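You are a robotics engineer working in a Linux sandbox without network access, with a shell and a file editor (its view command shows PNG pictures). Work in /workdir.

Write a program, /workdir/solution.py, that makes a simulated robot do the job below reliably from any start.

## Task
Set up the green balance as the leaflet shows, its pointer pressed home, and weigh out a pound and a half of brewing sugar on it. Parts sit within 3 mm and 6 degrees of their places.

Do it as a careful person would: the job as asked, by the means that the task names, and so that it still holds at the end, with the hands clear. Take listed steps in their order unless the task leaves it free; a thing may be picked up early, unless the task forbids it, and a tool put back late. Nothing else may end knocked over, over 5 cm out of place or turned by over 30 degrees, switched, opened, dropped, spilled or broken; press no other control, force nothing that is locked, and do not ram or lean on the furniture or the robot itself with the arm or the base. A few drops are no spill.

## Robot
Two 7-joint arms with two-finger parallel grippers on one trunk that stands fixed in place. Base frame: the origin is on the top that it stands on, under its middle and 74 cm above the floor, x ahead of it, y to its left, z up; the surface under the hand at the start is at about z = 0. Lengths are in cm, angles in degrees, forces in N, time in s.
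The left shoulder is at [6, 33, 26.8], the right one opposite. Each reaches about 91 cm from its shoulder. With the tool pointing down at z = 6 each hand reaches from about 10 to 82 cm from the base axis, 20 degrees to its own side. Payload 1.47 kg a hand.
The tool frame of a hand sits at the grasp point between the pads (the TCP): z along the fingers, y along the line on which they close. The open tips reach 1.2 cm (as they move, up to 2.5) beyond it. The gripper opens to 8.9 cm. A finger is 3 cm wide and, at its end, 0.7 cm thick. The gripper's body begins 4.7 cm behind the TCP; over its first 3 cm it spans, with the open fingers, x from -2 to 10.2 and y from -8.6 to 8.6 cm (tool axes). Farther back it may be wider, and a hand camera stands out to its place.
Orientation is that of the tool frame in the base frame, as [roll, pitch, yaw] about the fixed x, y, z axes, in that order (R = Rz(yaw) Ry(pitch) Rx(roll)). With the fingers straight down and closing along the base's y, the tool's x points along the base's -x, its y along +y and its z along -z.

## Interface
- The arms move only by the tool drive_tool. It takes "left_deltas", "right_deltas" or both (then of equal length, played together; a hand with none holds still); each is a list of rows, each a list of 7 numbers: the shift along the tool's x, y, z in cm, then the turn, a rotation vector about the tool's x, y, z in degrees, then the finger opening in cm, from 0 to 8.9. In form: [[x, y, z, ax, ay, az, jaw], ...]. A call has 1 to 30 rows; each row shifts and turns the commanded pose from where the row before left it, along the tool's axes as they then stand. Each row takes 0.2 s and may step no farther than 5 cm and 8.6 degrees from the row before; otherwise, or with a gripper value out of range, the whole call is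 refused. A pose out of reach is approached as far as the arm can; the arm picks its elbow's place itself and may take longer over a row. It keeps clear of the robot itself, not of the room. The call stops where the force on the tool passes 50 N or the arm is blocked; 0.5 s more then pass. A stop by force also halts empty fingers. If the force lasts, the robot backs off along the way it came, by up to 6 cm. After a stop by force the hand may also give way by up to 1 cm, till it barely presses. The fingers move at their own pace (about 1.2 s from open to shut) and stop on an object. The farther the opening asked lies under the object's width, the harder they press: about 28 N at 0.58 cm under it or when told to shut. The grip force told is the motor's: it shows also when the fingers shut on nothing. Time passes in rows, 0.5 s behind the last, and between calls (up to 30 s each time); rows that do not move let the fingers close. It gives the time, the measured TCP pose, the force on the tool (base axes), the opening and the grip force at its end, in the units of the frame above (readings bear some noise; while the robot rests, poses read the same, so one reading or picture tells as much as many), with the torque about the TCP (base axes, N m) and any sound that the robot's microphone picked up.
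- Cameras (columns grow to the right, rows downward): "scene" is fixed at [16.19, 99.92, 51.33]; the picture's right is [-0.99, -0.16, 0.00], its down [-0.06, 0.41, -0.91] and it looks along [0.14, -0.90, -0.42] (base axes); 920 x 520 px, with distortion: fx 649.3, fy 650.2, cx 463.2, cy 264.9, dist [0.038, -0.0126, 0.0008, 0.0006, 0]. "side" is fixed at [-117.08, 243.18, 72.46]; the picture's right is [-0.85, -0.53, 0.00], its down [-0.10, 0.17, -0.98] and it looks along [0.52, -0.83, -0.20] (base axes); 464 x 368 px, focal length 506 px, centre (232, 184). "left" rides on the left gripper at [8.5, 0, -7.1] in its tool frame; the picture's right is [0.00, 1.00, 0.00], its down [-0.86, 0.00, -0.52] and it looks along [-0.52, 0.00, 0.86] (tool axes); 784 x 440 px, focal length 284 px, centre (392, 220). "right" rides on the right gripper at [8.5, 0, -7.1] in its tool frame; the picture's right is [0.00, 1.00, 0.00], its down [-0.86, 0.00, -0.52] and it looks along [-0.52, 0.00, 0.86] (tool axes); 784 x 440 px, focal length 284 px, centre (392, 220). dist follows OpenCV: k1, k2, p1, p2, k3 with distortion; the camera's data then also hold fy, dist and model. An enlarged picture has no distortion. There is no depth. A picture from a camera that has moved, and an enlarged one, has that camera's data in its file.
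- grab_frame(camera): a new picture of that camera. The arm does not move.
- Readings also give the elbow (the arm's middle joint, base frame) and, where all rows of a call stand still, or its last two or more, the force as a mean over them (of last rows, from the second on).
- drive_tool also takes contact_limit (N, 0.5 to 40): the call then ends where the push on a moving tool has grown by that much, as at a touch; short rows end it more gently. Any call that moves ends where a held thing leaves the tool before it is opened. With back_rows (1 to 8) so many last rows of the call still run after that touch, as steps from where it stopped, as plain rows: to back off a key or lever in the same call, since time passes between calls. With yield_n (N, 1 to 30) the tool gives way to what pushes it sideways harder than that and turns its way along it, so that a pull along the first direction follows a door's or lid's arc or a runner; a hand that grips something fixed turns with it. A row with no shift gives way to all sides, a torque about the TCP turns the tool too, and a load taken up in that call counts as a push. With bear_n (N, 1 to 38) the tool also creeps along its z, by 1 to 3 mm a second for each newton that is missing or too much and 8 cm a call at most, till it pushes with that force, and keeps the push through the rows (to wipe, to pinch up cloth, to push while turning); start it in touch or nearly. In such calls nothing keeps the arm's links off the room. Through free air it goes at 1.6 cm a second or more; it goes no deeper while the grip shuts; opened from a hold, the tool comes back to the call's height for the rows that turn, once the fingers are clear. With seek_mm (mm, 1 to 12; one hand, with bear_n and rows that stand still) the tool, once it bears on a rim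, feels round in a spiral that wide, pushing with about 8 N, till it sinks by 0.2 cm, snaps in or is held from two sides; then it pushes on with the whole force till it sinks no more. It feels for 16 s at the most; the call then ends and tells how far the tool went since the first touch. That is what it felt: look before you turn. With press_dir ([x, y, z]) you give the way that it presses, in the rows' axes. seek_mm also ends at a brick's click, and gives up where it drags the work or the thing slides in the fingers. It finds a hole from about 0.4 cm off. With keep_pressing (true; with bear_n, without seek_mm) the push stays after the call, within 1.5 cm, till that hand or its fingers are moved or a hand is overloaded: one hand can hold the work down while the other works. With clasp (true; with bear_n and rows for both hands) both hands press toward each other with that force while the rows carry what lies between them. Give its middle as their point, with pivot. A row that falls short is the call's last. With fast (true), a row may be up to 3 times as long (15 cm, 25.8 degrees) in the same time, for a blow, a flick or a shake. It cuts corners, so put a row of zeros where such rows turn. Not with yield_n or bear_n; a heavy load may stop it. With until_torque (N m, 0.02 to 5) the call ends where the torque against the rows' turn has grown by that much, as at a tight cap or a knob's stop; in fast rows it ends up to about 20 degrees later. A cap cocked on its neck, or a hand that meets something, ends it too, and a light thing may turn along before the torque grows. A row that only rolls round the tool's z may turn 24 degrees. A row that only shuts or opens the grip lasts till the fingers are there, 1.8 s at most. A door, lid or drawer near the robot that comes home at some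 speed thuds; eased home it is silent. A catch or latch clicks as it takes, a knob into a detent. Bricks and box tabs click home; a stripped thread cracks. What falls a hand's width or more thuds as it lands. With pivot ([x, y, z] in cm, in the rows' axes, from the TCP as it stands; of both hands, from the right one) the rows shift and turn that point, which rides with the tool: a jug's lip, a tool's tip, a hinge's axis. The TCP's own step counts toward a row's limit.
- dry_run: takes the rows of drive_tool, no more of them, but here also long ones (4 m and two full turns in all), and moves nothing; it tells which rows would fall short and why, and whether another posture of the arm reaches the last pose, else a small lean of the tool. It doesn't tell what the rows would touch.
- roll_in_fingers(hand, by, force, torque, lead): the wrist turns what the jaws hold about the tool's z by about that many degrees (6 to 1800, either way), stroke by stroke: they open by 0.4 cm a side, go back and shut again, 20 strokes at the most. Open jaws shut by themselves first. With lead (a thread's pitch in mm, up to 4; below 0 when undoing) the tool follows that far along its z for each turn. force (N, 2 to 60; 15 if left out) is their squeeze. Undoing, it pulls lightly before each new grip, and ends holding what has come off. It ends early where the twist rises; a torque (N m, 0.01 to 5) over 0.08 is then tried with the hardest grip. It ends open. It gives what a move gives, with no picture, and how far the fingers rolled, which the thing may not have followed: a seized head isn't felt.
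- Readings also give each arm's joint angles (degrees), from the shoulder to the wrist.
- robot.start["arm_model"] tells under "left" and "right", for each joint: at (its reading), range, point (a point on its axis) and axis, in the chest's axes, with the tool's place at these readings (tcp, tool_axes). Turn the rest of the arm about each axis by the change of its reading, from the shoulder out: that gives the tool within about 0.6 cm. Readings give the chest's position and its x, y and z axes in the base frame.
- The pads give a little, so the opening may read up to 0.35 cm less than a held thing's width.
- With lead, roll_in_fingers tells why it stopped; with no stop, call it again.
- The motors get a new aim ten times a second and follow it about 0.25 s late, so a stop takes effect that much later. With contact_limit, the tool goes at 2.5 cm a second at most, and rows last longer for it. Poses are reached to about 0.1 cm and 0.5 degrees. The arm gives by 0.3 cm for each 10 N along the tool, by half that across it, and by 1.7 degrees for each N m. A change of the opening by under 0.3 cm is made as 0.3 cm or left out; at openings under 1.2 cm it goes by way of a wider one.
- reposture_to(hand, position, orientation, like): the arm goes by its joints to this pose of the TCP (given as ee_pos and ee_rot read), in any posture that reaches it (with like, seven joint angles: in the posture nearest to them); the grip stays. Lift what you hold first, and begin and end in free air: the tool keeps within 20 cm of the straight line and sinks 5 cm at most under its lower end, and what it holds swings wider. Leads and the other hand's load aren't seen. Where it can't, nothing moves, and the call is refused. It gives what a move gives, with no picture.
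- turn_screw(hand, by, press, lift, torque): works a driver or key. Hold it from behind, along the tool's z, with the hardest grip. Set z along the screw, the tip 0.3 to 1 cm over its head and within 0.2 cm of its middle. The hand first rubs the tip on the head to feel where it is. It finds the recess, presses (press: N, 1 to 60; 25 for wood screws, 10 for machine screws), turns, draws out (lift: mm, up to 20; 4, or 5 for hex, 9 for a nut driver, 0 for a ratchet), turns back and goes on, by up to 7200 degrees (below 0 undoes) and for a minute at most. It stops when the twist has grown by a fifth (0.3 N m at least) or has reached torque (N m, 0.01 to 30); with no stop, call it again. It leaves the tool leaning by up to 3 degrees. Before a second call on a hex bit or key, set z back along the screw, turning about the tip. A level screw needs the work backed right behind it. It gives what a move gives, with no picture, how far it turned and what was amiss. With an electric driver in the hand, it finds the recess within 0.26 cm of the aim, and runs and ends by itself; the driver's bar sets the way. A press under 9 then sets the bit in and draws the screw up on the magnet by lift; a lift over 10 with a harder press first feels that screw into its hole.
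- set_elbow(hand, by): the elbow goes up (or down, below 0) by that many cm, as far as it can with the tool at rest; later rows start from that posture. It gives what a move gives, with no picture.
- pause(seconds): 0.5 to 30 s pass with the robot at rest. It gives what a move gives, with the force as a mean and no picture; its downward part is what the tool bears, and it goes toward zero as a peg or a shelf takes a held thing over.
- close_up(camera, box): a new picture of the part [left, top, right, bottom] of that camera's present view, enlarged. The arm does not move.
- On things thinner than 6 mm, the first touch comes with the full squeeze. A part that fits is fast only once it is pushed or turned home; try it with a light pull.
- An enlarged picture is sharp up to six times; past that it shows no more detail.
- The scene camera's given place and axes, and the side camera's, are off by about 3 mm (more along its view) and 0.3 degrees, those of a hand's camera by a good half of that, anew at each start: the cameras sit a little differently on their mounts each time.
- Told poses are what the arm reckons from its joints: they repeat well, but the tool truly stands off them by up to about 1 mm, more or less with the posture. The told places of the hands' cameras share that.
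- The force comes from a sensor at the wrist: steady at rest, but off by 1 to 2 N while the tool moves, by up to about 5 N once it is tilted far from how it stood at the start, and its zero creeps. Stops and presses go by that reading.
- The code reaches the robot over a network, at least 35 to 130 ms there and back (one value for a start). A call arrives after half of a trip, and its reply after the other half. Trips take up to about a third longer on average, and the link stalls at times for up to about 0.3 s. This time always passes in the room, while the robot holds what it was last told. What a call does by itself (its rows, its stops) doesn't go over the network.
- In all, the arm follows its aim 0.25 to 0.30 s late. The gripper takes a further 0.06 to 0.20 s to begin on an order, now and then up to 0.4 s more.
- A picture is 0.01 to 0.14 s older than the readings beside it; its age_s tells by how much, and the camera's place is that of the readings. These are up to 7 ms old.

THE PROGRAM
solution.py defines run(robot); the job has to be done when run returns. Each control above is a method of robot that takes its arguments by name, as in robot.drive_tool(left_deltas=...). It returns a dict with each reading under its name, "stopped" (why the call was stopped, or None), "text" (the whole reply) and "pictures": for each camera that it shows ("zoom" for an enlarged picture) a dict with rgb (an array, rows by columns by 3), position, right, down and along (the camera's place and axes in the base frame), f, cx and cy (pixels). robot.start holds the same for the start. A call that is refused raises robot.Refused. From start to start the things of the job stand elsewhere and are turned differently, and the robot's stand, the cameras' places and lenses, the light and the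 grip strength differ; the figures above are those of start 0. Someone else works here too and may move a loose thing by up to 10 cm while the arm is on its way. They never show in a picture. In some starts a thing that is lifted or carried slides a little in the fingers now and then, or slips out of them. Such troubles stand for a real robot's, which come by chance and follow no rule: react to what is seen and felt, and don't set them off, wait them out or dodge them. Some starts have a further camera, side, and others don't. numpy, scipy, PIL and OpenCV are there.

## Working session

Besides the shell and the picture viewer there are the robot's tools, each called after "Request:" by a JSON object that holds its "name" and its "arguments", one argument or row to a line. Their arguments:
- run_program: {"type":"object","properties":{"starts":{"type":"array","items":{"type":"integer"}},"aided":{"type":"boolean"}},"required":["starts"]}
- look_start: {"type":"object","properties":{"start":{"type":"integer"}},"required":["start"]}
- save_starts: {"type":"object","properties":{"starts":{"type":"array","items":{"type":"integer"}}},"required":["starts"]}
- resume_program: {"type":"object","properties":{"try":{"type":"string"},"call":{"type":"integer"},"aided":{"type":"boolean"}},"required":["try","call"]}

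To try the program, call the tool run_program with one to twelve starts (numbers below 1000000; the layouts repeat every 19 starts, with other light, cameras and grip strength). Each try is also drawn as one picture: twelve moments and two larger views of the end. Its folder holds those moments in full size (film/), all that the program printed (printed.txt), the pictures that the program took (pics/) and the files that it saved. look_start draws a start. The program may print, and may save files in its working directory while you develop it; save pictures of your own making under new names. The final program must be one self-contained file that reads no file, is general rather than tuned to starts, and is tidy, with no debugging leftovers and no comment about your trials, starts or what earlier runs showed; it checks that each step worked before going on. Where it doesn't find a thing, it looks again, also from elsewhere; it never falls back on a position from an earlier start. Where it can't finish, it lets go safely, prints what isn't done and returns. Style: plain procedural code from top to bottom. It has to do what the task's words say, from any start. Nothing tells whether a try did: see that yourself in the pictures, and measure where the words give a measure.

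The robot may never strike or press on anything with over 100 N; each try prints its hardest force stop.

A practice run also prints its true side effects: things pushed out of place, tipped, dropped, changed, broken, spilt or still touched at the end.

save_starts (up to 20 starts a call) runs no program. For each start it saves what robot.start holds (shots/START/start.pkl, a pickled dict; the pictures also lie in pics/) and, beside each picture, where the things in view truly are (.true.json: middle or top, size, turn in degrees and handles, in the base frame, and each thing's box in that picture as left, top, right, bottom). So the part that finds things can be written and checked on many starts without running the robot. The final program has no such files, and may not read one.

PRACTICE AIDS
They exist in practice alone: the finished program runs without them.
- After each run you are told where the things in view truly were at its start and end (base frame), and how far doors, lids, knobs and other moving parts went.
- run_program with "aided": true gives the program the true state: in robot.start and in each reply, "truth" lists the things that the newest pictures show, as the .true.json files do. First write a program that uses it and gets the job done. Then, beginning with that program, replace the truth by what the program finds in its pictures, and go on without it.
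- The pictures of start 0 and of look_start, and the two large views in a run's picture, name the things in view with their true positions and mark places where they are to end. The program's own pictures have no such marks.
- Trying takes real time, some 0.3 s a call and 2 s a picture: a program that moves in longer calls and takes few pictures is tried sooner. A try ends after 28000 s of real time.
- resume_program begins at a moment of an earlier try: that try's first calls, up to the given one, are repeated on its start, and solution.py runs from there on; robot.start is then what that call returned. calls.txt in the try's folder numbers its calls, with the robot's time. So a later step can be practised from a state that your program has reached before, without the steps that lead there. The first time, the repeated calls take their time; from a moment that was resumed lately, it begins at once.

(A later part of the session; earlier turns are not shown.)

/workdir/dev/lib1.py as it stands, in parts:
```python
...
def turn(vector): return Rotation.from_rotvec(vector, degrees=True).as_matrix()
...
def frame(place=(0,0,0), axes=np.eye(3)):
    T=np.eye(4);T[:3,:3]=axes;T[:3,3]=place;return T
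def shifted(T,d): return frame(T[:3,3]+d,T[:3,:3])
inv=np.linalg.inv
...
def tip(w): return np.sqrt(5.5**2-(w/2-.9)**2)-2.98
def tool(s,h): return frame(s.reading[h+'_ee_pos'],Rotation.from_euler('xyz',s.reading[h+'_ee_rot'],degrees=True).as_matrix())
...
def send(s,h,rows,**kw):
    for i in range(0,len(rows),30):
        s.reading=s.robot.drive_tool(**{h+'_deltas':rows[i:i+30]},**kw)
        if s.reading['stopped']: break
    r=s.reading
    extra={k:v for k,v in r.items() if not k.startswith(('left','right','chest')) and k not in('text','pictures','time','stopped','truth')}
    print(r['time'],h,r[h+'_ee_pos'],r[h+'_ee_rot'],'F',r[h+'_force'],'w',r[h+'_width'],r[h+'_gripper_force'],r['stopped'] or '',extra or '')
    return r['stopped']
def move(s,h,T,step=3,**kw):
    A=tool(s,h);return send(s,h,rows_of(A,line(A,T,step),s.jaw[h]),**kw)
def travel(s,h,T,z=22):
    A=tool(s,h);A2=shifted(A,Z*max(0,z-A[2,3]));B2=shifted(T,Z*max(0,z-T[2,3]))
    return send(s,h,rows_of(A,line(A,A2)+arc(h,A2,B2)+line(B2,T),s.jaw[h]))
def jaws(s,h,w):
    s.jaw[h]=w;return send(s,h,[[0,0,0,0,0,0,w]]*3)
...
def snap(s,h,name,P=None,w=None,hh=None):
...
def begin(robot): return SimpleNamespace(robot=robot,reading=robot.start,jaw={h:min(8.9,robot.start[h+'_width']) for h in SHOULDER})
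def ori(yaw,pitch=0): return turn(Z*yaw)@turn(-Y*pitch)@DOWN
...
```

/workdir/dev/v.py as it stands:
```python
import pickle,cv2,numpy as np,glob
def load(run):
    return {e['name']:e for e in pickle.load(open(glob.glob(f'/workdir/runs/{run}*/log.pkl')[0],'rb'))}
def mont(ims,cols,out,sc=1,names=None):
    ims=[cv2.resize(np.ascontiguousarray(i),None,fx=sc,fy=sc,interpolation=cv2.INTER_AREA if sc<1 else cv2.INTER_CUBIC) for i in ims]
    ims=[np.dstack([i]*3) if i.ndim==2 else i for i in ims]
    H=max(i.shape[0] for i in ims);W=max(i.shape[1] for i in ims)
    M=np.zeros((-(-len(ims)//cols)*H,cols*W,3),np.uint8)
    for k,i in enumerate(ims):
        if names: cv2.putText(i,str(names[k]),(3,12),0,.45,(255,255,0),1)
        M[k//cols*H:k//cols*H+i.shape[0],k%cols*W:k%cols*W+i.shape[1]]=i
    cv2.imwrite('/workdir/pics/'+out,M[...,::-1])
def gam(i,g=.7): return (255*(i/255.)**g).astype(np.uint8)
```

```bash
cd /workdir; cut -c1-700 runs/004*/printed.txt | grep -v "^right_\|^chest" | head -70; cd dev; python3 -c "
from v import *
L=load('004');ns=list(L)
mont([gam(L[n]['pic']['rgb'][::-1,::-1])[:440] for n in ns],3,'a.png',.7,ns)
"
```

```text
12 {'stopped': None, 'text': 'left hand would fall short: row 12 (row 12: joint 2, 4 at its end (1 is at the shoulder); short by 2.7 cm and 0.0 degrees; another posture of the arm reaches the last pose)', 'left hand would fall short': 'row 12 (row 12: joint 2, 4 at its end (1 is at the shoulder); short by 2.7 cm and 0.0 degrees; another posture of the arm reaches the last pose)', 'pictures': {}}
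14 {'stopped': None, 'text': 'every row is in reach', 'every row is in reach': '', 'pictures': {}}
10 {'stopped': None, 'text': 'left hand would fall short: row 10 (row 10: joint 2, 4 at its end (1 is at the shoulder); short by 2.0 cm and 0.0 degrees; another posture of the arm reaches the last pose)', 'left hand would fall short': 'row 10 (row 10: joint 2, 4 at its end (1 is at the shoulder); short by 2.0 cm and 0.0 degrees; another posture of the arm reaches the last pose)', 'pictures': {}}
18 {'stopped': None, 'text': 'every row is in reach', 'every row is in reach': '', 'pictures': {}}
9.9 right [30.82, -11.13, 22.1] [180.0, 29.7, -88.8] F [-1.7, 0.0, -0.8] w 8.88 0.0  
14.9 left [45.48, 12.53, 11.89] [179.9, -0.1, -90.0] F [-0.1, 0.1, 0.0] w 3.0 0.1  
17.5 left [45.51, 12.44, 6.99] [179.9, -0.1, -90.0] F [-0.1, 0.0, 0.0] w 3.0 0.1  
18.3 left [45.5, 12.51, 7.02] [-179.5, 0.0, -90.1] F [-0.1, 0.1, 0.0] w 3.0 0.1  
20.3 left [45.49, 12.51, 7.01] [-179.5, 0.1, -90.1] F [-0.2, 0.0, -0.1] w 0.41 25.8  
(440, 784, 3) ['stopped', 'text', '1.69 times; it has an f, cx and cy of its own', 'truth', 'pictures']
21.6 left [45.53, 12.57, 9.98] [179.4, 0.1, -90.0] F [0.0, -0.1, -0.4] w 0.41 25.8  
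23.7 left [33.25, 4.94, 16.75] [-179.7, 0.1, -90.0] F [-0.3, 0.1, -0.2] w 0.0 22.9 stopped in row 9 (left hand): the held thing left the tool; the commanded pose is now the measured one {'heard': 'thud', 'stopped in row 9 (left hand)': 'the held thing left the tool; the commanded pose is now the measured one'}
24.5 left [33.31, 4.98, 16.09] [-179.8, 0.0, -90.0] F [0.0, 0.0, 0.2] w 0.0 23.0  
   TRUTH [([35.8, 6.7, 3.4], -90.0, 36, [0.9, 5.8], None)]
27.4 left [33.35, 5.01, 13.54] [179.7, -0.1, -90.0] F [0.1, -0.1, 0.0] w 0.0 22.9  
time: 27.4
left_ee_pos: [33.35, 5.01, 13.54]
left_ee_rot: [179.7, -0.1, -90.0]
left_force: [0.1, -0.1, 0.0]
left_ft_torque: [0.0, 0.0, 0.01]
left_width: 0.0
left_gripper_force: 22.9
left_joint angles: [60.5, -7.2, -14.8, 141.1, -2.2, 46.1, -42.7]
left_elbow: [7.78, 32.49, 56.5]
left joints allow a turn about the tool's z of: [130.0, -220.0]
29.0 left [33.34, 5.02, 13.51] [179.7, -0.1, -90.0] F [0.1, 0.0, 0.0] w 2.0 0.1  
30.3 left [33.24, 4.94, 21.13] [-179.8, 0.1, -89.9] F [-0.4, 0.0, 0.2] w 2.0 0.0  
   TRUTH [([35.8, 6.7, 3.4], -90.0, 36, [0.9, 5.8], None)]
33.8 left [39.58, 14.47, 7.62] [179.7, -50.2, -87.0] F [-0.1, -0.2, -0.5] w 3.49 0.0  
34.9 left [39.65, 14.53, 4.13] [-179.9, -49.6, -86.7] F [-0.2, -0.1, -0.4] w 3.49 0.1  
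35.9 left [39.53, 14.51, 3.69] [-179.8, -50.2, -87.4] F [-0.3, -0.1, -0.8] w 3.49 0.1  
38.0 left [39.53, 14.51, 3.69] [-179.8, -50.2, -87.4] F [-0.4, 0.0, -0.5] w 1.36 28.1  
   TRUTH [([39.5, 14.9, 1.6], -175.0, 89, [0.8, 2.5], None)]
39.3 left [39.63, 14.43, 6.67] [-179.8, -50.2, -87.4] F [-0.2, 0.0, -0.9] w 1.36 27.8  
46.7 left [28.43, 5.0, 11.53] [179.8, 39.8, -179.7] F [-0.3, 0.3, -0.5] w 1.4 27.7  
47.5 left [28.46, 4.92, 11.52] [179.8, 39.7, 179.7] F [-0.4, 0.1, -0.5] w 1.4 27.7  
[27.9, -19.4, 37.4, 160.8, -57.1, 29.0, -65.1]
   TRUTH [([30.5, 4.9, 11.9], 165.0, 1, [9.1, 14.8], None)]
   TRUTH [([30.5, 4.9, 11.9], 165.0, 1, [9.1, 14.8], None)]
49.3 left [28.47, 4.97, 10.81] [179.8, 39.7, 179.8] F [-0.5, -0.2, -0.4] w 1.4 27.1 stopped in row 6 (left hand): the force on the tool changed by as much as was asked; the commanded pose now lies on the row's line, as far along as the tool got {'stopped in row 6 (left hand)': "the force on the tool changed by as much as was asked; the commanded pose now lies on the row's line, as far along as the tool got"}
   TRUTH [([30.5, 5.0, 11.2], 165.0, 1, [8.4, 14.0], None)]
51.0 left [28.47, 4.97, 10.81] [179.8, 39.7, 179.8] F [-0.1, 0.0, -0.5] w 2.95 0.0  
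52.3 left [24.57, 5.01, 16.18] [-179.7, 40.3, 180.0] F [-0.2, 0.0, -0.6] w 2.95 0.1  
   TRUTH [([30.5, 5.0, 10.2], 164.0, 0, [7.4, 13.0], None)]
55.0 left [30.52, 5.09, 10.98] [179.8, -0.1, -180.0] F [0.0, -0.1, -0.1] w 2.95 0.0  
55.8 left [30.38, 4.97, 10.97] [-179.7, 0.1, 180.0] F [-0.1, -0.1, 0.0] w 2.95 0.0  
57.6 left [30.5, 4.99, 10.99] [-179.7, 0.1, 180.0] F [0.0, -0.1, -0.1] w 1.4 27.4  
   TRUTH [([30.5, 5.0, 10.2], 164.0, 0, [7.4, 13.0], None)]
60.3 left [30.51, 4.92, 10.95] [-179.7, 0.3, -180.0] F [-1.2, 3.1, 10.4] w 1.4 27.6  
   TRUTH [([30.6, 4.9, 10.2], 163.0, 1, [7.4, 13.0], None)]
62.9 left [30.53, 4.88, 10.83] [-179.7, 0.2, -180.0] F [-6.2, 5.4, 18.2] w 1.4 28.1  {'heard': 'snap'}
   TRUTH [([30.6, 4.8, 10.1], 162.0, 3, [7.3, 13.0], None)]
65.5 left [30.69, 4.98, 10.03] [-179.9, 0.5, -179.9] F [-7.1, 11.3, 31.2] w 1.36 27.9  
   TRUTH [([30.6, 5.0, 10.1], 158.0, 1, [7.3, 12.9], None)]
   TRUTH [([30.6, 5.0, 10.1], 158.0, 1, [7.3, 12.9], None)]
67.6 left [30.68, 4.99, 10.03] [180.0, 0.7, -179.9] F [-0.1, -0.2, -0.1] w 2.95 0.1  
68.8 left [30.32, 4.98, 17.64] [-179.8, -0.6, -179.9] F [-0.1, -0.1, -0.3] w 2.95 0.0  
   TRUTH [([35.8, 6.7, 3.4], -90.0, 36, [0.9, 5.8], None), ([24.0, 30.1, 1.8], -18.0, 0, [0.9, 2.6], None), ([30.5, -16.5, 2.4], -90.0, 0, [0.9, 3.9], None), ([39.0, 27.5, 2.1], -90.0, 0, [0.9, 3.4], None), ([35.3, 43.1, 1.9], 62.0, 0, [0.9, 2.9], None), ([50.7, -29.4, 6.8], 134.0, 0, [0.9, 12.7], None), ([27.4, -25.4, 6.8], 105.0, 0, [0.9, 12.7], None), ([47.5, -16.5, 6.8], -90.0, 0, [0.9, 12.7], None), ([30.5, 5.0, 10.1], 158.0, 0, [7.3, 12.9], None), ([30.5, 5.0, 6.7], None, None, None, -0.4), ([30.5, 15.0, 8.8], None, None, None, 0.4), ([30.5, -5.0, 8.4], None, None, None, 0.4), ([30.5, 5.0, 5.3], -90.0, 0, [0.9, 9.6], None), ([35.5, 5.0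, 1.1], -90.0, 0, [0.0, 2.1], None), ([47.5, -7.0, 
```

View /workdir/pics/a.png

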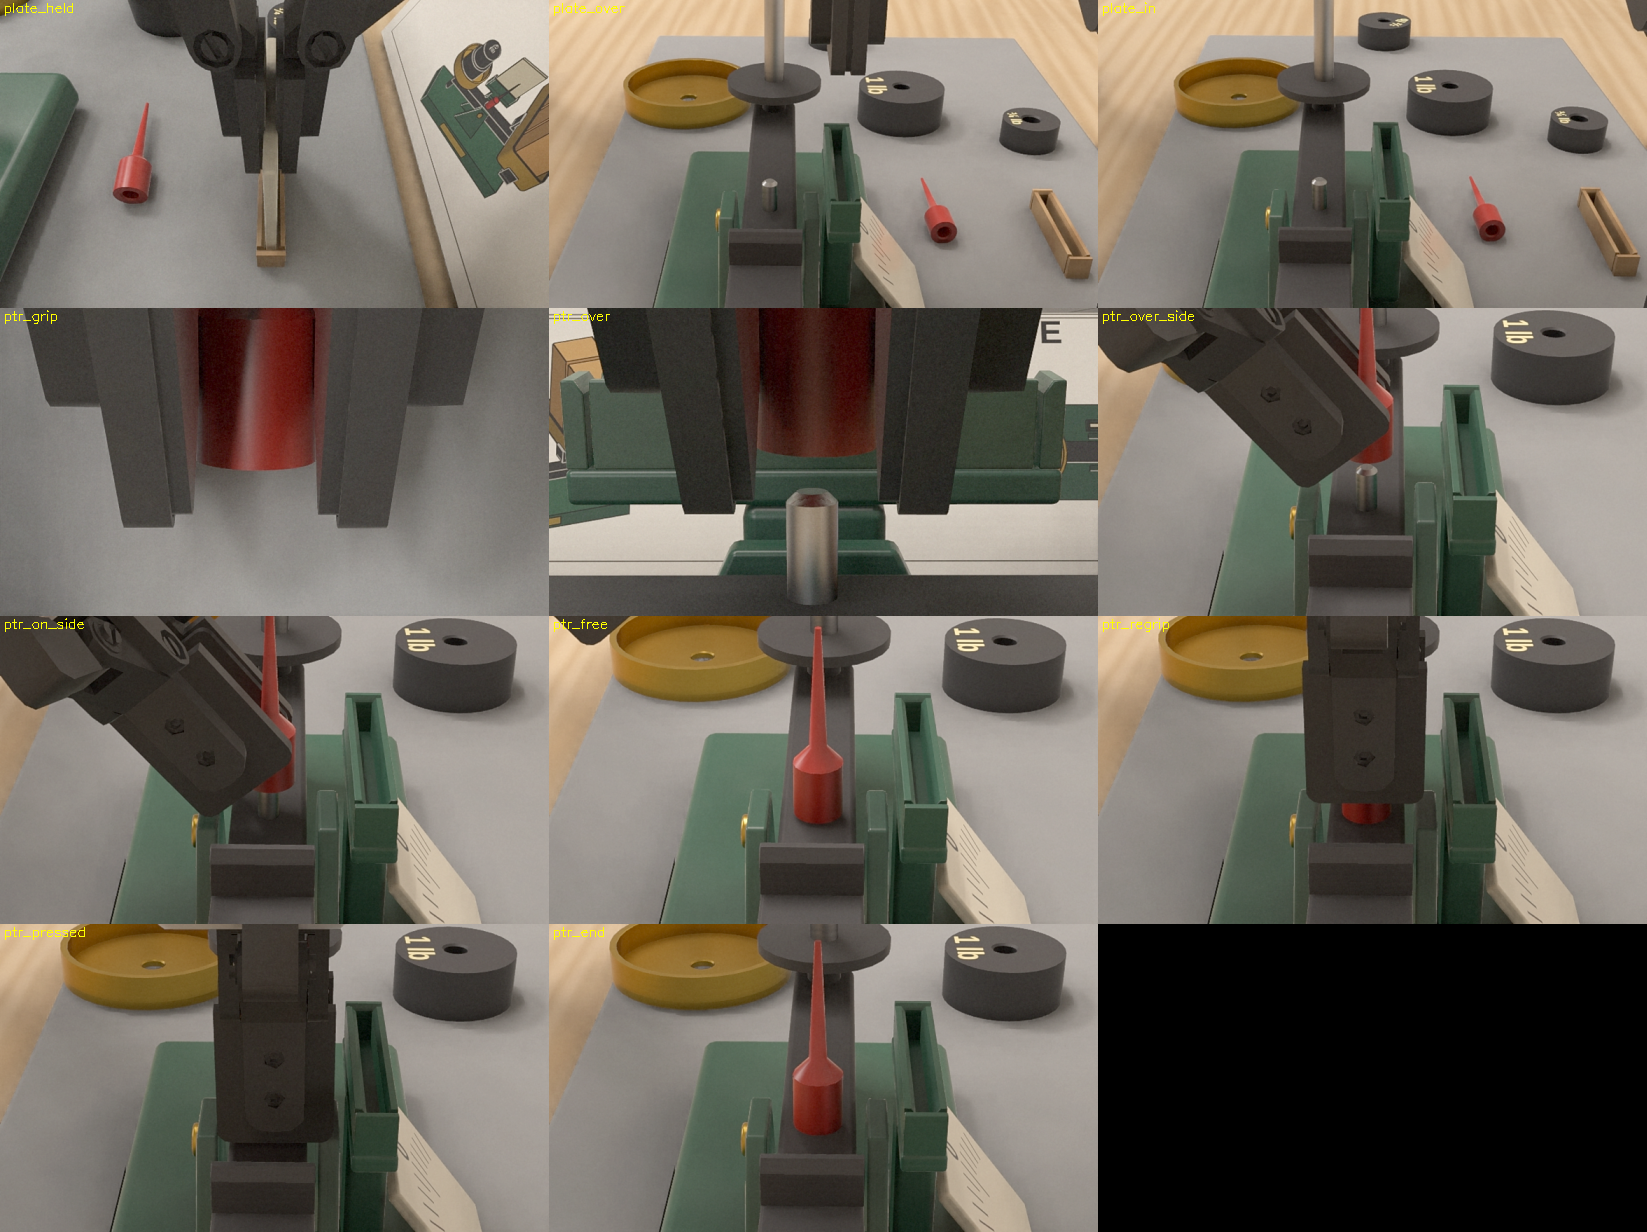

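```bash
cd /workdir; sed 's/^    print(r\[.time.\],h/    if r["stopped"] or extra or kw: print(r["time"],h/; s/,r\[.stopped.\] or ..,extra or ..)/,(r["stopped"] or "")[:70],r.get("heard",""))/' dev/lib1.py > solution.py; cat >> solution.py <<'EOF'
def get(r,name,near):
    c=[t for t in r['truth'] if name in t['name']]
    return min(c,key=lambda t:np.linalg.norm(np.array(t['centre'])-near)) if c else None
def pp(s,h,name,c,G,wopen,wshut,goal,dyaw,above,z,wrel):
    print('==',name)
    c=np.array(c,float);s.jaw[h]=wopen
    travel(s,h,shifted(G,Z*6),z=max(z,22));r=snap(s,h,name+'_hover');t=get(r,name,c)
    if t is None or np.linalg.norm(np.array(t['centre'])-c)>.3: print('MOVED',t);return
    move(s,h,G);jaws(s,h,wshut);print('grip',s.reading[h+'_width'],s.reading[h+'_gripper_force'],get(s.reading,name,c)['centre'])
    H=inv(tool(s,h))@frame(c)
    move(s,h,shifted(G,Z*3),step=1);print('weight',s.reading[h+'_force'],s.reading[h+'_ft_torque'])
    T=frame(np.array(goal)+Z*above,turn(Z*dyaw))@inv(H)
    travel(s,h,T,z=z);r=snap(s,h,name+'_over');e=(tool(s,h)@H)[:3,3];t=get(r,name,e)
    if t is None: r=s.robot.grab_frame(camera='scene');t=get(r,name,e)
    print('inhand err',t and (np.array(t['centre'])-e,t['yaw'],t['tilt']),s.reading[h+'_width'])
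    if t is None or np.linalg.norm(np.array(t['centre'])-e)>3: print('LOST',t);return
    move(s,h,shifted(T,-Z*(above+1)),step=.4,contact_limit=6);print(get(s.reading,name,goal))
    jaws(s,h,wrel);move(s,h,shifted(tool(s,h),Z*7),step=1.5);print(get(s.reading,name,goal))
def run(robot):
    s=begin(robot);B=np.array([30.5,5,0]);L,R='left','right'
    A=tool(s,L);C=A.copy()
    for d in [(0,0,0),(2,0,0),(0,0,0),(-2,0,0),(.05,0,0),(.05,0,0),(.05,0,0),(.05,0,0),(-.05,0,0),(-.05,0,0),(-.05,0,0),(-.05,0,0),(0,0,2),(0,0,2),(0,0,2),(0,0,-6),(0,3,0),(0,-3,0),(0,0,6),(0,0,-6)]:
        send(s,L,[[*d,0,0,0,8.9]]);C=C@frame(d);print('e',d,tool(s,L)[:3,3]-C[:3,3],s.reading['left_ee_rot'])
    travel(s,R,frame([35,-30,30],ori(-30)))
    pp(s,L,'plate',[45.5,12.5,3.8],frame([45.5,12.5,6.7-3+tip(.4)],ori(90)),3,0,B+[2.8,0,8.2+2.9],0,2,17,2)
    pp(s,L,'dish',[24,30.1,1.8],frame([28.43,30.1,2.6-1.1+tip(.5)],ori(90)),2.5,0,B+[0,10,9.85],90,6.5,19,2)
    pp(s,L,'one-pound',[39,27.5,2.1],frame([39,27.5,3.4-1.7+tip(5.8)],ori(30)),7.5,0,B+[0,10,8.6+1.25],0,6.5,19,6.4)
    pp(s,L,'half-pound weight',[35.3,43.1,1.9],frame([35.3,43.1,2.9-1.6+tip(4.6)],ori(60)),6.5,0,B+[0,10,11.1+1],0,4,19,5.6)
    travel(s,L,frame([35,40,30],ori(60)))
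    pp(s,R,'brass pan',[30.5,-16.5,2.4],frame([34,-16.5,3.9-1.6+tip(7.4)],ori(0)),8.9,0,B+[0,-10,9.7+1.5],0,3,19,8.4)
    pp(s,R,'brewing',[27.4,-25.4,6.8],frame([27.4,-25.4,12.7-3.5+tip(5.3)],ori(-75)),7.5,0,B+[6,-10,9.9+5.9],75,4,26,6.5)
    pp(s,R,'brewing',[47.5,-16.5,6.8],frame([47.5,-16.5,12.7-3.5+tip(5.3)],ori(0)),7.5,5.0,B+[0,-10,9.9+5.9],0,13,35,6.5)
    pp(s,R,'brewing',[50.7,-29.4,6.8],frame([50.7,-29.4,12.7-3.5+tip(5.3)],ori(-46)),7.5,5.0,B+[-6,-10,9.9+5.9],46,13,35,6.5)
    travel(s,R,frame([35,-30,30],ori(-30)),z=30);robot.pause(seconds=5)
EOF
```

```text
(no output)
```

Request:
{"name": "run_program", "arguments": {
  "starts": [30,49,68],
  "aided": true
}}

```text
start 30: the program crashed; ended at 14 s after 16 calls; force stops 0; side effects: none; picture: runs/005_start30/film.png
truly, at the start (base frame, cm): scale plate middle [45.5, 12.5, 3.8], turned -90.0 degrees; round weight dish middle [24.0, 30.1, 1.8], turned -18.0 degrees; long brass pan middle [30.5, -16.5, 2.4], turned -90.0 degrees; one-pound weight middle [39.0, 27.5, 2.1], turned -90.0 degrees; half-pound weight middle [35.3, 43.1, 1.9], turned 62.0 degrees; half-pound brewing sugar pack middle [50.7, -29.4, 6.8], turned 134.0 degrees; half-pound brewing sugar pack middle [27.4, -25.4, 6.8], turned 105.0 degrees; half-pound brewing sugar pack middle [47.5, -16.5, 6.8], turned -90.0 degrees; red pointer middle [39.6, 14.9, 1.6], turned 95.0 degrees; weight spike middle [30.5, 15.0, 8.8], turned to 0.0 degrees (shut -5.0, open 5.0); pan cradle middle [30.5, -5.0, 8.5], turned to 0.0 degrees (shut -5.0, open 5.0); half-pound granulated sugar pack middle [47.5, -7.0, 5.7], turned -90.0 degrees; balance beam middle [30.5, 5.0, 6.7], turned to 0.0 degrees (shut -4.0, open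 4.0); kitchen balance middle [30.5, 5.0, 5.3], turned -90.0 degrees; quarter-pound weight middle [47.0, 24.0, 1.8], turned -90.0 degrees; grey work board middle [35.5, 5.0, 1.1], turned -90.0 degrees
truly, at the end (base frame, cm): scale plate middle [45.5, 12.5, 3.8], turned -90.0 degrees; round weight dish middle [24.0, 30.1, 1.8], turned -18.0 degrees; long brass pan middle [30.5, -16.5, 2.4], turned -90.0 degrees; one-pound weight middle [39.0, 27.5, 2.1], turned -90.0 degrees; half-pound weight middle [35.3, 43.1, 1.9], turned 62.0 degrees; half-pound brewing sugar pack middle [50.7, -29.4, 6.8], turned 134.0 degrees; half-pound brewing sugar pack middle [27.4, -25.4, 6.8], turned 105.0 degrees; half-pound brewing sugar pack middle [47.5, -16.5, 6.8], turned -90.0 degrees; red pointer middle [39.6, 14.9, 1.6], turned 95.0 degrees; weight spike middle [30.5, 15.0, 8.8], turned to 0.0 degrees (shut -5.0, open 5.0); balance beam middle [30.5, 5.0, 6.7], turned to 0.0 degrees (shut -4.0, open 4.0); pan cradle middle [30.5, -5.0, 8.5], turned to 0.0 degrees (shut -5.0, open 5.0); kitchen balance middle [30.5, 5.0, 5.3], turned -90.0 degrees; half-pound granulated sugar pack middle [47.5, -7.0, 5.7], turned -90.0 degrees; quarter-pound weight middle [47.0, 24.0, 1.8], turned -90.0 degrees; grey work board middle [35.5, 5.0, 1.1], turned -90.0 degrees
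truly, parts that move: weight spike turns from -5 (shut) to 5 (open) degrees: 0 at the start, 0 to 0 on the way, 0 at the end; pan cradle turns from -5 (shut) to 5 (open) degrees: 0 at the start, 0 to 0 on the way, 0 at the end; balance beam turns from -4 (shut) to 4 (open) degrees: 0 at the start, 0 to 0 on the way, 0 at the end
e (0, 0, 0) [ 0.   -0.02  0.  ] [180.0, 0.0, -179.9]
e (2, 0, 0) [-0.   -0.01 -0.04] [180.0, 0.1, -179.9]
e (0, 0, 0) [ 0.01 -0.02 -0.05] [180.0, 0.0, -179.9]
e (-2, 0, 0) [ 0.01  0.02 -0.02] [-179.9, -0.1, -179.9]
e (0.05, 0, 0) [ 0.04 -0.03 -0.03] [180.0, 0.0, -179.9]
e (0.05, 0, 0) [-0.02 -0.1  -0.05] [180.0, 0.0, -179.9]
e (0.05, 0, 0) [ 0.04 -0.09 -0.05] [180.0, 0.0, -179.9]
e (0.05, 0, 0) [-0.04 -0.03 -0.07] [180.0, 0.0, -179.9]
e (-0.05, 0, 0) [-0.    0.04 -0.05] [180.0, -0.1, -179.9]
e (-0.05, 0, 0) [-0.   -0.1  -0.04] [180.0, 0.0, -179.9]
e (-0.05, 0, 0) [ 0.05 -0.02 -0.04] [180.0, -0.1, -179.9]
e (-0.05, 0, 0) [ 0.   -0.02 -0.04] [180.0, 0.0, -179.9]
e (0, 0, 2) [-0.01 -0.06  0.  ] [180.0, -0.1, -179.9]
e (0, 0, 2) [-0.03 -0.03 -0.02] [180.0, 0.0, -179.9]
e (0, 0, 2) [-0.01 -0.05  0.01] [180.0, -0.1, -179.9]
Traceback (most recent call last):
  File "solution.py", line 100, in run
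    send(s,L,[[*d,0,0,0,8.9]]);C=C@frame(d);print('e',d,tool(s,L)[:3,3]-C[:3,3],s.reading['left_ee_rot'])
    ~~~~^^^^^^^^^^^^^^^^^^^^^^
  File "solution.py", line 46, in send
    s.reading=s.robot.drive_tool(**{h+'_deltas':rows[i:i+30]},**kw)
              ~~~~~~~~~~~~~~~~~~^^^^^^^^^^^^^^^^^^^^^^^^^^^^^^^^^^^
Refused: row 1 steps farther than a row can; nothing moved

start 49: the program crashed; ended at 12 s after 16 calls; force stops 0; side effects: none; picture: runs/005_start49/film.png
truly, at the start (base frame, cm): scale plate middle [45.5, 12.5, 3.8], turned -90.0 degrees; round weight dish middle [24.0, 30.1, 1.8], turned -18.0 degrees; long brass pan middle [30.5, -16.5, 2.4], turned -90.0 degrees; one-pound weight middle [39.0, 27.5, 2.1], turned -90.0 degrees; half-pound weight middle [35.3, 43.1, 1.9], turned 62.0 degrees; half-pound brewing sugar pack middle [50.7, -29.4, 6.8], turned 134.0 degrees; half-pound brewing sugar pack middle [27.4, -25.4, 6.8], turned 105.0 degrees; half-pound brewing sugar pack middle [47.5, -16.5, 6.8], turned -90.0 degrees; red pointer middle [39.6, 14.9, 1.6], turned 95.0 degrees; weight spike middle [30.5, 15.0, 8.8], turned to 0.0 degrees (shut -5.0, open 5.0); quarter-pound weight middle [47.0, 24.0, 1.8], turned -90.0 degrees; pan cradle middle [30.5, -5.0, 8.5], turned to 0.0 degrees (shut -5.0, open 5.0); balance beam middle [30.5, 5.0, 6.7], turned to 0.0 degrees (shut -4.0, open 4.0); half-pound granulated sugar pack middle [47.5, -7.0, 5.7], turned -90.0 degrees; kitchen balance middle [30.5, 5.0, 5.3], turned -90.0 degrees; grey work board middle [35.5, 5.0, 1.1], turned -90.0 degrees
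truly, at the end (base frame, cm): scale plate middle [45.5, 12.5, 3.8], turned -90.0 degrees; round weight dish middle [24.0, 30.1, 1.8], turned -18.0 degrees; long brass pan middle [30.5, -16.5, 2.4], turned -90.0 degrees; one-pound weight middle [39.0, 27.5, 2.1], turned -90.0 degrees; half-pound weight middle [35.3, 43.1, 1.9], turned 62.0 degrees; half-pound brewing sugar pack middle [50.7, -29.4, 6.8], turned 134.0 degrees; half-pound brewing sugar pack middle [27.4, -25.4, 6.8], turned 105.0 degrees; half-pound brewing sugar pack middle [47.5, -16.5, 6.8], turned -90.0 degrees; red pointer middle [39.6, 14.9, 1.6], turned 95.0 degrees; weight spike middle [30.5, 15.0, 8.8], turned to 0.0 degrees (shut -5.0, open 5.0); quarter-pound weight middle [47.0, 24.0, 1.8], turned -90.0 degrees; balance beam middle [30.5, 5.0, 6.7], turned to 0.0 degrees (shut -4.0, open 4.0); pan cradle middle [30.5, -5.0, 8.5], turned to 0.0 degrees (shut -5.0, open 5.0); kitchen balance middle [30.5, 5.0, 5.3], turned -90.0 degrees; grey work board middle [35.5, 5.0, 1.1], turned -90.0 degrees; half-pound granulated sugar pack middle [47.5, -7.0, 5.7], turned -90.0 degrees
truly, parts that move: weight spike turns from -5 (shut) to 5 (open) degrees: 0 at the start, 0 to 0 on the way, 0 at the end; pan cradle turns from -5 (shut) to 5 (open) degrees: 0 at the start, 0 to 0 on the way, 0 at the end; balance beam turns from -4 (shut) to 4 (open) degrees: 0 at the start, 0 to 0 on the way, 0 at the end
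e (0, 0, 0) [ 0.01 -0.02  0.  ] [-180.0, 0.0, 180.0]
e (2, 0, 0) [-0.02  0.01  0.02] [-180.0, 0.1, 180.0]
e (0, 0, 0) [0.01 0.   0.02] [-180.0, 0.0, -179.9]
e (-2, 0, 0) [ 0.05 -0.03 -0.01] [-180.0, -0.1, -179.9]
e (0.05, 0, 0) [-0.01 -0.02  0.02] [-180.0, 0.0, 180.0]
e (0.05, 0, 0) [ 0.04 -0.01  0.01] [-180.0, 0.0, -179.9]
e (0.05, 0, 0) [-0.   -0.03 -0.01] [-180.0, 0.0, 180.0]
e (0.05, 0, 0) [ 0.05 -0.03 -0.02] [-180.0, 0.0, -179.9]
e (-0.05, 0, 0) [-0.   -0.03 -0.02] [-180.0, 0.0, -179.9]
e (-0.05, 0, 0) [ 0.05  0.   -0.01] [-180.0, 0.0, -179.9]
e (-0.05, 0, 0) [-0.01  0.   -0.01] [-180.0, 0.0, -179.9]
e (-0.05, 0, 0) [ 0.02  0.02 -0.04] [-180.0, 0.0, -179.9]
e (0, 0, 2) [ 0.02 -0.05  0.02] [-180.0, 0.0, -179.9]
e (0, 0, 2) [0.01 0.05 0.05] [-180.0, 0.0, -179.9]
e (0, 0, 2) [-0.03 -0.02  0.  ] [179.9, 0.0, 180.0]
Traceback (most recent call last):
  File "solution.py", line 100, in run
    send(s,L,[[*d,0,0,0,8.9]]);C=C@frame(d);print('e',d,tool(s,L)[:3,3]-C[:3,3],s.reading['left_ee_rot'])
    ~~~~^^^^^^^^^^^^^^^^^^^^^^
  File "solution.py", line 46, in send
    s.reading=s.robot.drive_tool(**{h+'_deltas':rows[i:i+30]},**kw)
              ~~~~~~~~~~~~~~~~~~^^^^^^^^^^^^^^^^^^^^^^^^^^^^^^^^^^^
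Refused: row 1 steps farther than a row can; nothing moved

start 68: the program crashed; ended at 13 s after 16 calls; force stops 0; side effects: none; picture: runs/005_start68/film.png
truly, at the start (base frame, cm): scale plate middle [45.5, 12.5, 3.8], turned -90.0 degrees; round weight dish middle [24.0, 30.1, 1.8], turned -18.0 degrees; long brass pan middle [30.5, -16.5, 2.4], turned -90.0 degrees; one-pound weight middle [39.0, 27.5, 2.1], turned -90.0 degrees; half-pound weight middle [35.3, 43.1, 1.9], turned 62.0 degrees; half-pound brewing sugar pack middle [50.7, -29.4, 6.8], turned 134.0 degrees; half-pound brewing sugar pack middle [27.4, -25.4, 6.8], turned 105.0 degrees; half-pound brewing sugar pack middle [47.5, -16.5, 6.8], turned -90.0 degrees; red pointer middle [39.6, 14.9, 1.6], turned 95.0 degrees; half-pound granulated sugar pack middle [47.5, -7.0, 5.7], turned -90.0 degrees; pan cradle middle [30.5, -5.0, 8.5], turned to 0.0 degrees (shut -5.0, open 5.0); weight spike middle [30.5, 15.0, 8.8], turned to 0.0 degrees (shut -5.0, open 5.0); balance leaflet middle [62.5, 5.0, 13.3], turned -90.0 degrees; balance beam middle [30.5, 5.0, 6.7], turned to 0.0 degrees (shut -4.0, open 4.0); grey work board middle [35.5, 5.0, 1.1], turned -90.0 degrees; kitchen balance middle [30.5, 5.0, 5.3], turned -90.0 degrees
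truly, at the end (base frame, cm): scale plate middle [45.5, 12.5, 3.8], turned -90.0 degrees; round weight dish middle [24.0, 30.1, 1.8], turned -18.0 degrees; long brass pan middle [30.5, -16.5, 2.4], turned -90.0 degrees; one-pound weight middle [39.0, 27.5, 2.1], turned -90.0 degrees; half-pound weight middle [35.3, 43.1, 1.9], turned 62.0 degrees; half-pound brewing sugar pack middle [50.7, -29.4, 6.8], turned 134.0 degrees; half-pound brewing sugar pack middle [27.4, -25.4, 6.8], turned 105.0 degrees; half-pound brewing sugar pack middle [47.5, -16.5, 6.8], turned -90.0 degrees; red pointer middle [39.6, 14.9, 1.6], turned 95.0 degrees; half-pound granulated sugar pack middle [47.5, -7.0, 5.7], turned -90.0 degrees; weight spike middle [30.5, 15.0, 8.8], turned to 0.0 degrees (shut -5.0, open 5.0); pan cradle middle [30.5, -5.0, 8.5], turned to 0.0 degrees (shut -5.0, open 5.0); quarter-pound weight middle [47.0, 24.0, 1.8], turned -90.0 degrees; balance leaflet middle [62.5, 5.0, 13.3], turned -90.0 degrees; balance beam middle [30.5, 5.0, 6.7], turned to 0.0 degrees (shut -4.0, open 4.0); grey work board middle [35.5, 5.0, 1.1], turned -90.0 degrees
truly, parts that move: pan cradle turns from -5 (shut) to 5 (open) degrees: 0 at the start, 0 to 0 on the way, 0 at the end; weight spike turns from -5 (shut) to 5 (open) degrees: 0 at the start, 0 to 0 on the way, 0 at the end; balance beam turns from -4 (shut) to 4 (open) degrees: 0 at the start, 0 to 0 on the way, 0 at the end
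e (0, 0, 0) [ 0.01 -0.02  0.  ] [180.0, 0.0, -179.9]
e (2, 0, 0) [-0.01  0.01 -0.03] [180.0, 0.1, -179.9]
e (0, 0, 0) [-0.   -0.01 -0.04] [180.0, 0.0, -179.9]
e (-2, 0, 0) [ 0.   -0.04 -0.02] [180.0, -0.1, -179.9]
e (0.05, 0, 0) [ 0.06  0.01 -0.04] [180.0, 0.0, -179.9]
e (0.05, 0, 0) [-0.04 -0.02 -0.07] [180.0, 0.0, -179.9]
e (0.05, 0, 0) [ 0.02 -0.03 -0.07] [180.0, 0.0, -179.9]
e (0.05, 0, 0) [-0.02  0.01 -0.05] [180.0, 0.0, -179.9]
e (-0.05, 0, 0) [-0.01 -0.04  0.04] [180.0, 0.0, -179.9]
e (-0.05, 0, 0) [-0.06 -0.04  0.03] [180.0, 0.0, -179.9]
e (-0.05, 0, 0) [-0.11 -0.04  0.03] [180.0, 0.0, -179.9]
e (-0.05, 0, 0) [-0.01  0.02  0.02] [180.0, 0.0, -179.9]
e (0, 0, 2) [ 0.03 -0.02 -0.06] [180.0, -0.1, -179.9]
e (0, 0, 2) [0.   0.03 0.01] [180.0, -0.1, -179.9]
e (0, 0, 2) [-0.05 -0.02 -0.05] [180.0, -0.1, -179.9]
Traceback (most recent call last):
  File "solution.py", line 100, in run
    send(s,L,[[*d,0,0,0,8.9]]);C=C@frame(d);print('e',d,tool(s,L)[:3,3]-C[:3,3],s.reading['left_ee_rot'])
    ~~~~^^^^^^^^^^^^^^^^^^^^^^
  File "solution.py", line 46, in send
    s.reading=s.robot.drive_tool(**{h+'_deltas':rows[i:i+30]},**kw)
              ~~~~~~~~~~~~~~~~~~^^^^^^^^^^^^^^^^^^^^^^^^^^^^^^^^^^^
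Refused: row 1 steps farther than a row can; nothing moved
```

```bash
cd /workdir; python3 - <<'EOF'
s=open('solution.py').read()
a=s.index("    A=tool(s,L);C=A.copy()");b=s.index("    travel(s,R,frame([35,-30,30],ori(-30)))")
s=s[:a]+s[b:]
s=s.replace("def get(r,name,near):","import builtins\n_f=open('log.txt','w')\ndef print(*a): builtins.print(*a,file=_f,flush=True)\ndef get(r,name,near):")
open('solution.py','w').write(s)
EOF
```

```text
(no output)
```

Request:
{"name": "run_program", "arguments": {
  "starts": [11,30,49],
  "aided": true
}}

```text
start 11: the program ran to its end; ended at 157 s after 80 calls; force stops 0; side effects: none; picture: runs/006_start11/film.png
truly, at the start (base frame, cm): scale plate middle [45.5, 12.5, 3.8], turned -90.0 degrees; round weight dish middle [24.0, 30.1, 1.8], turned -18.0 degrees; long brass pan middle [30.5, -16.5, 2.4], turned -90.0 degrees; one-pound weight middle [39.0, 27.5, 2.1], turned -90.0 degrees; half-pound weight middle [35.3, 43.1, 1.9], turned 62.0 degrees; half-pound brewing sugar pack middle [50.7, -29.4, 6.8], turned 134.0 degrees; half-pound brewing sugar pack middle [27.4, -25.4, 6.8], turned 105.0 degrees; half-pound brewing sugar pack middle [47.5, -16.5, 6.8], turned -90.0 degrees; red pointer middle [39.6, 14.9, 1.6], turned 95.0 degrees; half-pound granulated sugar pack middle [47.5, -7.0, 5.7], turned -90.0 degrees; pan cradle middle [30.5, -5.0, 8.5], turned to 0.0 degrees (shut -5.0, open 5.0); quarter-pound weight middle [47.0, 24.0, 1.8], turned -90.0 degrees; weight spike middle [30.5, 15.0, 8.8], turned to 0.0 degrees (shut -5.0, open 5.0); balance leaflet middle [62.5, 5.0, 13.3], turned -90.0 degrees; balance beam middle [30.5, 5.0, 6.7], turned to 0.0 degrees (shut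 -4.0, open 4.0); grey work board middle [35.5, 5.0, 1.1], turned -90.0 degrees
truly, at the end (base frame, cm): scale plate middle [45.5, 12.5, 3.8], turned -90.0 degrees; round weight dish middle [26.4, 24.0, 1.8], turned 12.0 degrees; long brass pan middle [30.5, -5.0, 9.7], turned -90.0 degrees; one-pound weight middle [30.5, 15.0, 10.8], turned -90.0 degrees; half-pound weight middle [30.5, 15.0, 13.1], turned 60.0 degrees; half-pound brewing sugar pack middle [24.4, -5.2, 14.5], turned -180.0 degrees; half-pound brewing sugar pack middle [36.5, -5.0, 14.5], turned 180.0 degrees; half-pound brewing sugar pack middle [30.6, -4.9, 14.5], turned -90.0 degrees; red pointer middle [39.3, 14.9, 1.6], turned -175.0 degrees; weight spike middle [30.5, 15.0, 9.4], turned to 4.0 degrees (shut -5.0, open 5.0); pan cradle middle [30.5, -5.0, 7.8], turned to 4.0 degrees (shut -5.0, open 5.0); quarter-pound weight middle [47.0, 24.0, 1.8], turned -90.0 degrees; half-pound granulated sugar pack middle [47.5, -7.0, 5.7], turned -90.0 degrees; balance beam middle [30.5, 5.0, 6.7], turned to -4.0 degrees (shut -4.0, open 4.0); kitchen balance middle [30.5, 5.0, 5.3], turned -90.0 degrees
truly, parts that move: pan cradle turns from -5 (shut) to 5 (open) degrees: 0 at the start, -4 to 4 on the way, 4 at the end; weight spike turns from -5 (shut) to 5 (open) degrees: 0 at the start, -4 to 4 on the way, 4 at the end; balance beam turns from -4 (shut) to 4 (open) degrees: 0 at the start, -4 to 4 on the way, -4 at the end

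start 30: the program ran to its end; ended at 181 s after 86 calls; force stops 0; side effects: none; picture: runs/006_start30/film.png
truly, at the start (base frame, cm): scale plate middle [45.5, 12.5, 3.8], turned -90.0 degrees; round weight dish middle [24.0, 30.1, 1.8], turned -18.0 degrees; long brass pan middle [30.5, -16.5, 2.4], turned -90.0 degrees; one-pound weight middle [39.0, 27.5, 2.1], turned -90.0 degrees; half-pound weight middle [35.3, 43.1, 1.9], turned 62.0 degrees; half-pound brewing sugar pack middle [50.7, -29.4, 6.8], turned 134.0 degrees; half-pound brewing sugar pack middle [27.4, -25.4, 6.8], turned 105.0 degrees; half-pound brewing sugar pack middle [47.5, -16.5, 6.8], turned -90.0 degrees; red pointer middle [39.6, 14.9, 1.6], turned 95.0 degrees; weight spike middle [30.5, 15.0, 8.8], turned to 0.0 degrees (shut -5.0, open 5.0); pan cradle middle [30.5, -5.0, 8.5], turned to 0.0 degrees (shut -5.0, open 5.0); half-pound granulated sugar pack middle [47.5, -7.0, 5.7], turned -90.0 degrees; balance beam middle [30.5, 5.0, 6.7], turned to 0.0 degrees (shut -4.0, open 4.0); kitchen balance middle [30.5, 5.0, 5.3], turned -90.0 degrees; quarter-pound weight middle [47.0, 24.0, 1.8], turned -90.0 degrees; grey work board middle [35.5, 5.0, 1.1], turned -90.0 degrees
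truly, at the end (base frame, cm): scale plate middle [33.3, 5.0, 11.3], turned -90.0 degrees; round weight dish middle [30.5, 15.0, 9.8], turned 71.0 degrees; long brass pan middle [30.4, -5.1, 10.4], turned -90.0 degrees; one-pound weight middle [30.6, 15.0, 10.6], turned -90.0 degrees; half-pound weight middle [30.5, 15.0, 12.8], turned 62.0 degrees; half-pound brewing sugar pack middle [24.6, -4.8, 15.2], turned 180.0 degrees; half-pound brewing sugar pack middle [36.5, -5.0, 15.2], turned 180.0 degrees; half-pound brewing sugar pack middle [30.6, -4.9, 15.2], turned -90.0 degrees; red pointer middle [39.3, 14.9, 1.6], turned -175.0 degrees; weight spike middle [30.5, 15.0, 8.8], turned to 0.2 degrees (shut -5.0, open 5.0); pan cradle middle [30.5, -5.0, 8.4], turned to 0.2 degrees (shut -5.0, open 5.0); quarter-pound weight middle [47.0, 24.0, 1.8], turned -90.0 degrees; half-pound granulated sugar pack middle [47.5, -7.0, 5.7], turned -90.0 degrees; balance beam middle [30.5, 5.0, 6.7], turned to -0.2 degrees (shut -4.0, open 4.0); kitchen balance middle [30.5, 5.0, 5.3], turned -90.0 degrees
truly, parts that move: weight spike turns from -5 (shut) to 5 (open) degrees: 0 at the start, -4 to 1.7 on the way, 0.2 at the end; pan cradle turns from -5 (shut) to 5 (open) degrees: 0 at the start, -4 to 1.7 on the way, 0.2 at the end; balance beam turns from -4 (shut) to 4 (open) degrees: 0 at the start, -1.7 to 4 on the way, -0.2 at the end

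start 49: the program ran to its end; ended at 174 s after 86 calls; force stops 0; side effects: none; picture: runs/006_start49/film.png
truly, at the start (base frame, cm): scale plate middle [45.5, 12.5, 3.8], turned -90.0 degrees; round weight dish middle [24.0, 30.1, 1.8], turned -18.0 degrees; long brass pan middle [30.5, -16.5, 2.4], turned -90.0 degrees; one-pound weight middle [39.0, 27.5, 2.1], turned -90.0 degrees; half-pound weight middle [35.3, 43.1, 1.9], turned 62.0 degrees; half-pound brewing sugar pack middle [50.7, -29.4, 6.8], turned 134.0 degrees; half-pound brewing sugar pack middle [27.4, -25.4, 6.8], turned 105.0 degrees; half-pound brewing sugar pack middle [47.5, -16.5, 6.8], turned -90.0 degrees; red pointer middle [39.6, 14.9, 1.6], turned 95.0 degrees; weight spike middle [30.5, 15.0, 8.8], turned to 0.0 degrees (shut -5.0, open 5.0); quarter-pound weight middle [47.0, 24.0, 1.8], turned -90.0 degrees; pan cradle middle [30.5, -5.0, 8.5], turned to 0.0 degrees (shut -5.0, open 5.0); balance beam middle [30.5, 5.0, 6.7], turned to 0.0 degrees (shut -4.0, open 4.0); half-pound granulated sugar pack middle [47.5, -7.0, 5.7], turned -90.0 degrees; kitchen balance middle [30.5, 5.0, 5.3], turned -90.0 degrees; grey work board middle [35.5, 5.0, 1.1], turned -90.0 degrees
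truly, at the end (base frame, cm): scale plate middle [33.3, 5.0, 11.3], turned -90.0 degrees; round weight dish middle [30.5, 15.1, 9.8], turned 71.0 degrees; long brass pan middle [30.6, -4.9, 10.4], turned -90.0 degrees; one-pound weight middle [30.5, 14.9, 10.6], turned -90.0 degrees; half-pound weight middle [30.6, 15.0, 12.8], turned 62.0 degrees; half-pound brewing sugar pack middle [24.7, -4.9, 15.2], turned -180.0 degrees; half-pound brewing sugar pack middle [36.4, -5.0, 15.2], turned 180.0 degrees; half-pound brewing sugar pack middle [30.6, -5.1, 15.2], turned -90.0 degrees; red pointer middle [39.3, 14.9, 1.6], turned -175.0 degrees; weight spike middle [30.5, 15.0, 8.8], turned to 0.2 degrees (shut -5.0, open 5.0); pan cradle middle [30.5, -5.0, 8.4], turned to 0.2 degrees (shut -5.0, open 5.0); quarter-pound weight middle [47.0, 24.0, 1.8], turned -90.0 degrees; half-pound granulated sugar pack middle [47.5, -7.0, 5.7], turned -90.0 degrees; balance beam middle [30.5, 5.0, 6.7], turned to -0.2 degrees (shut -4.0, open 4.0); kitchen balance middle [30.5, 5.0, 5.3], turned -90.0 degrees
truly, parts that move: weight spike turns from -5 (shut) to 5 (open) degrees: 0 at the start, -4 to 1.8 on the way, 0.2 at the end; pan cradle turns from -5 (shut) to 5 (open) degrees: 0 at the start, -4 to 1.8 on the way, 0.2 at the end; balance beam turns from -4 (shut) to 4 (open) degrees: 0 at the start, -1.8 to 4 on the way, -0.2 at the end
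```

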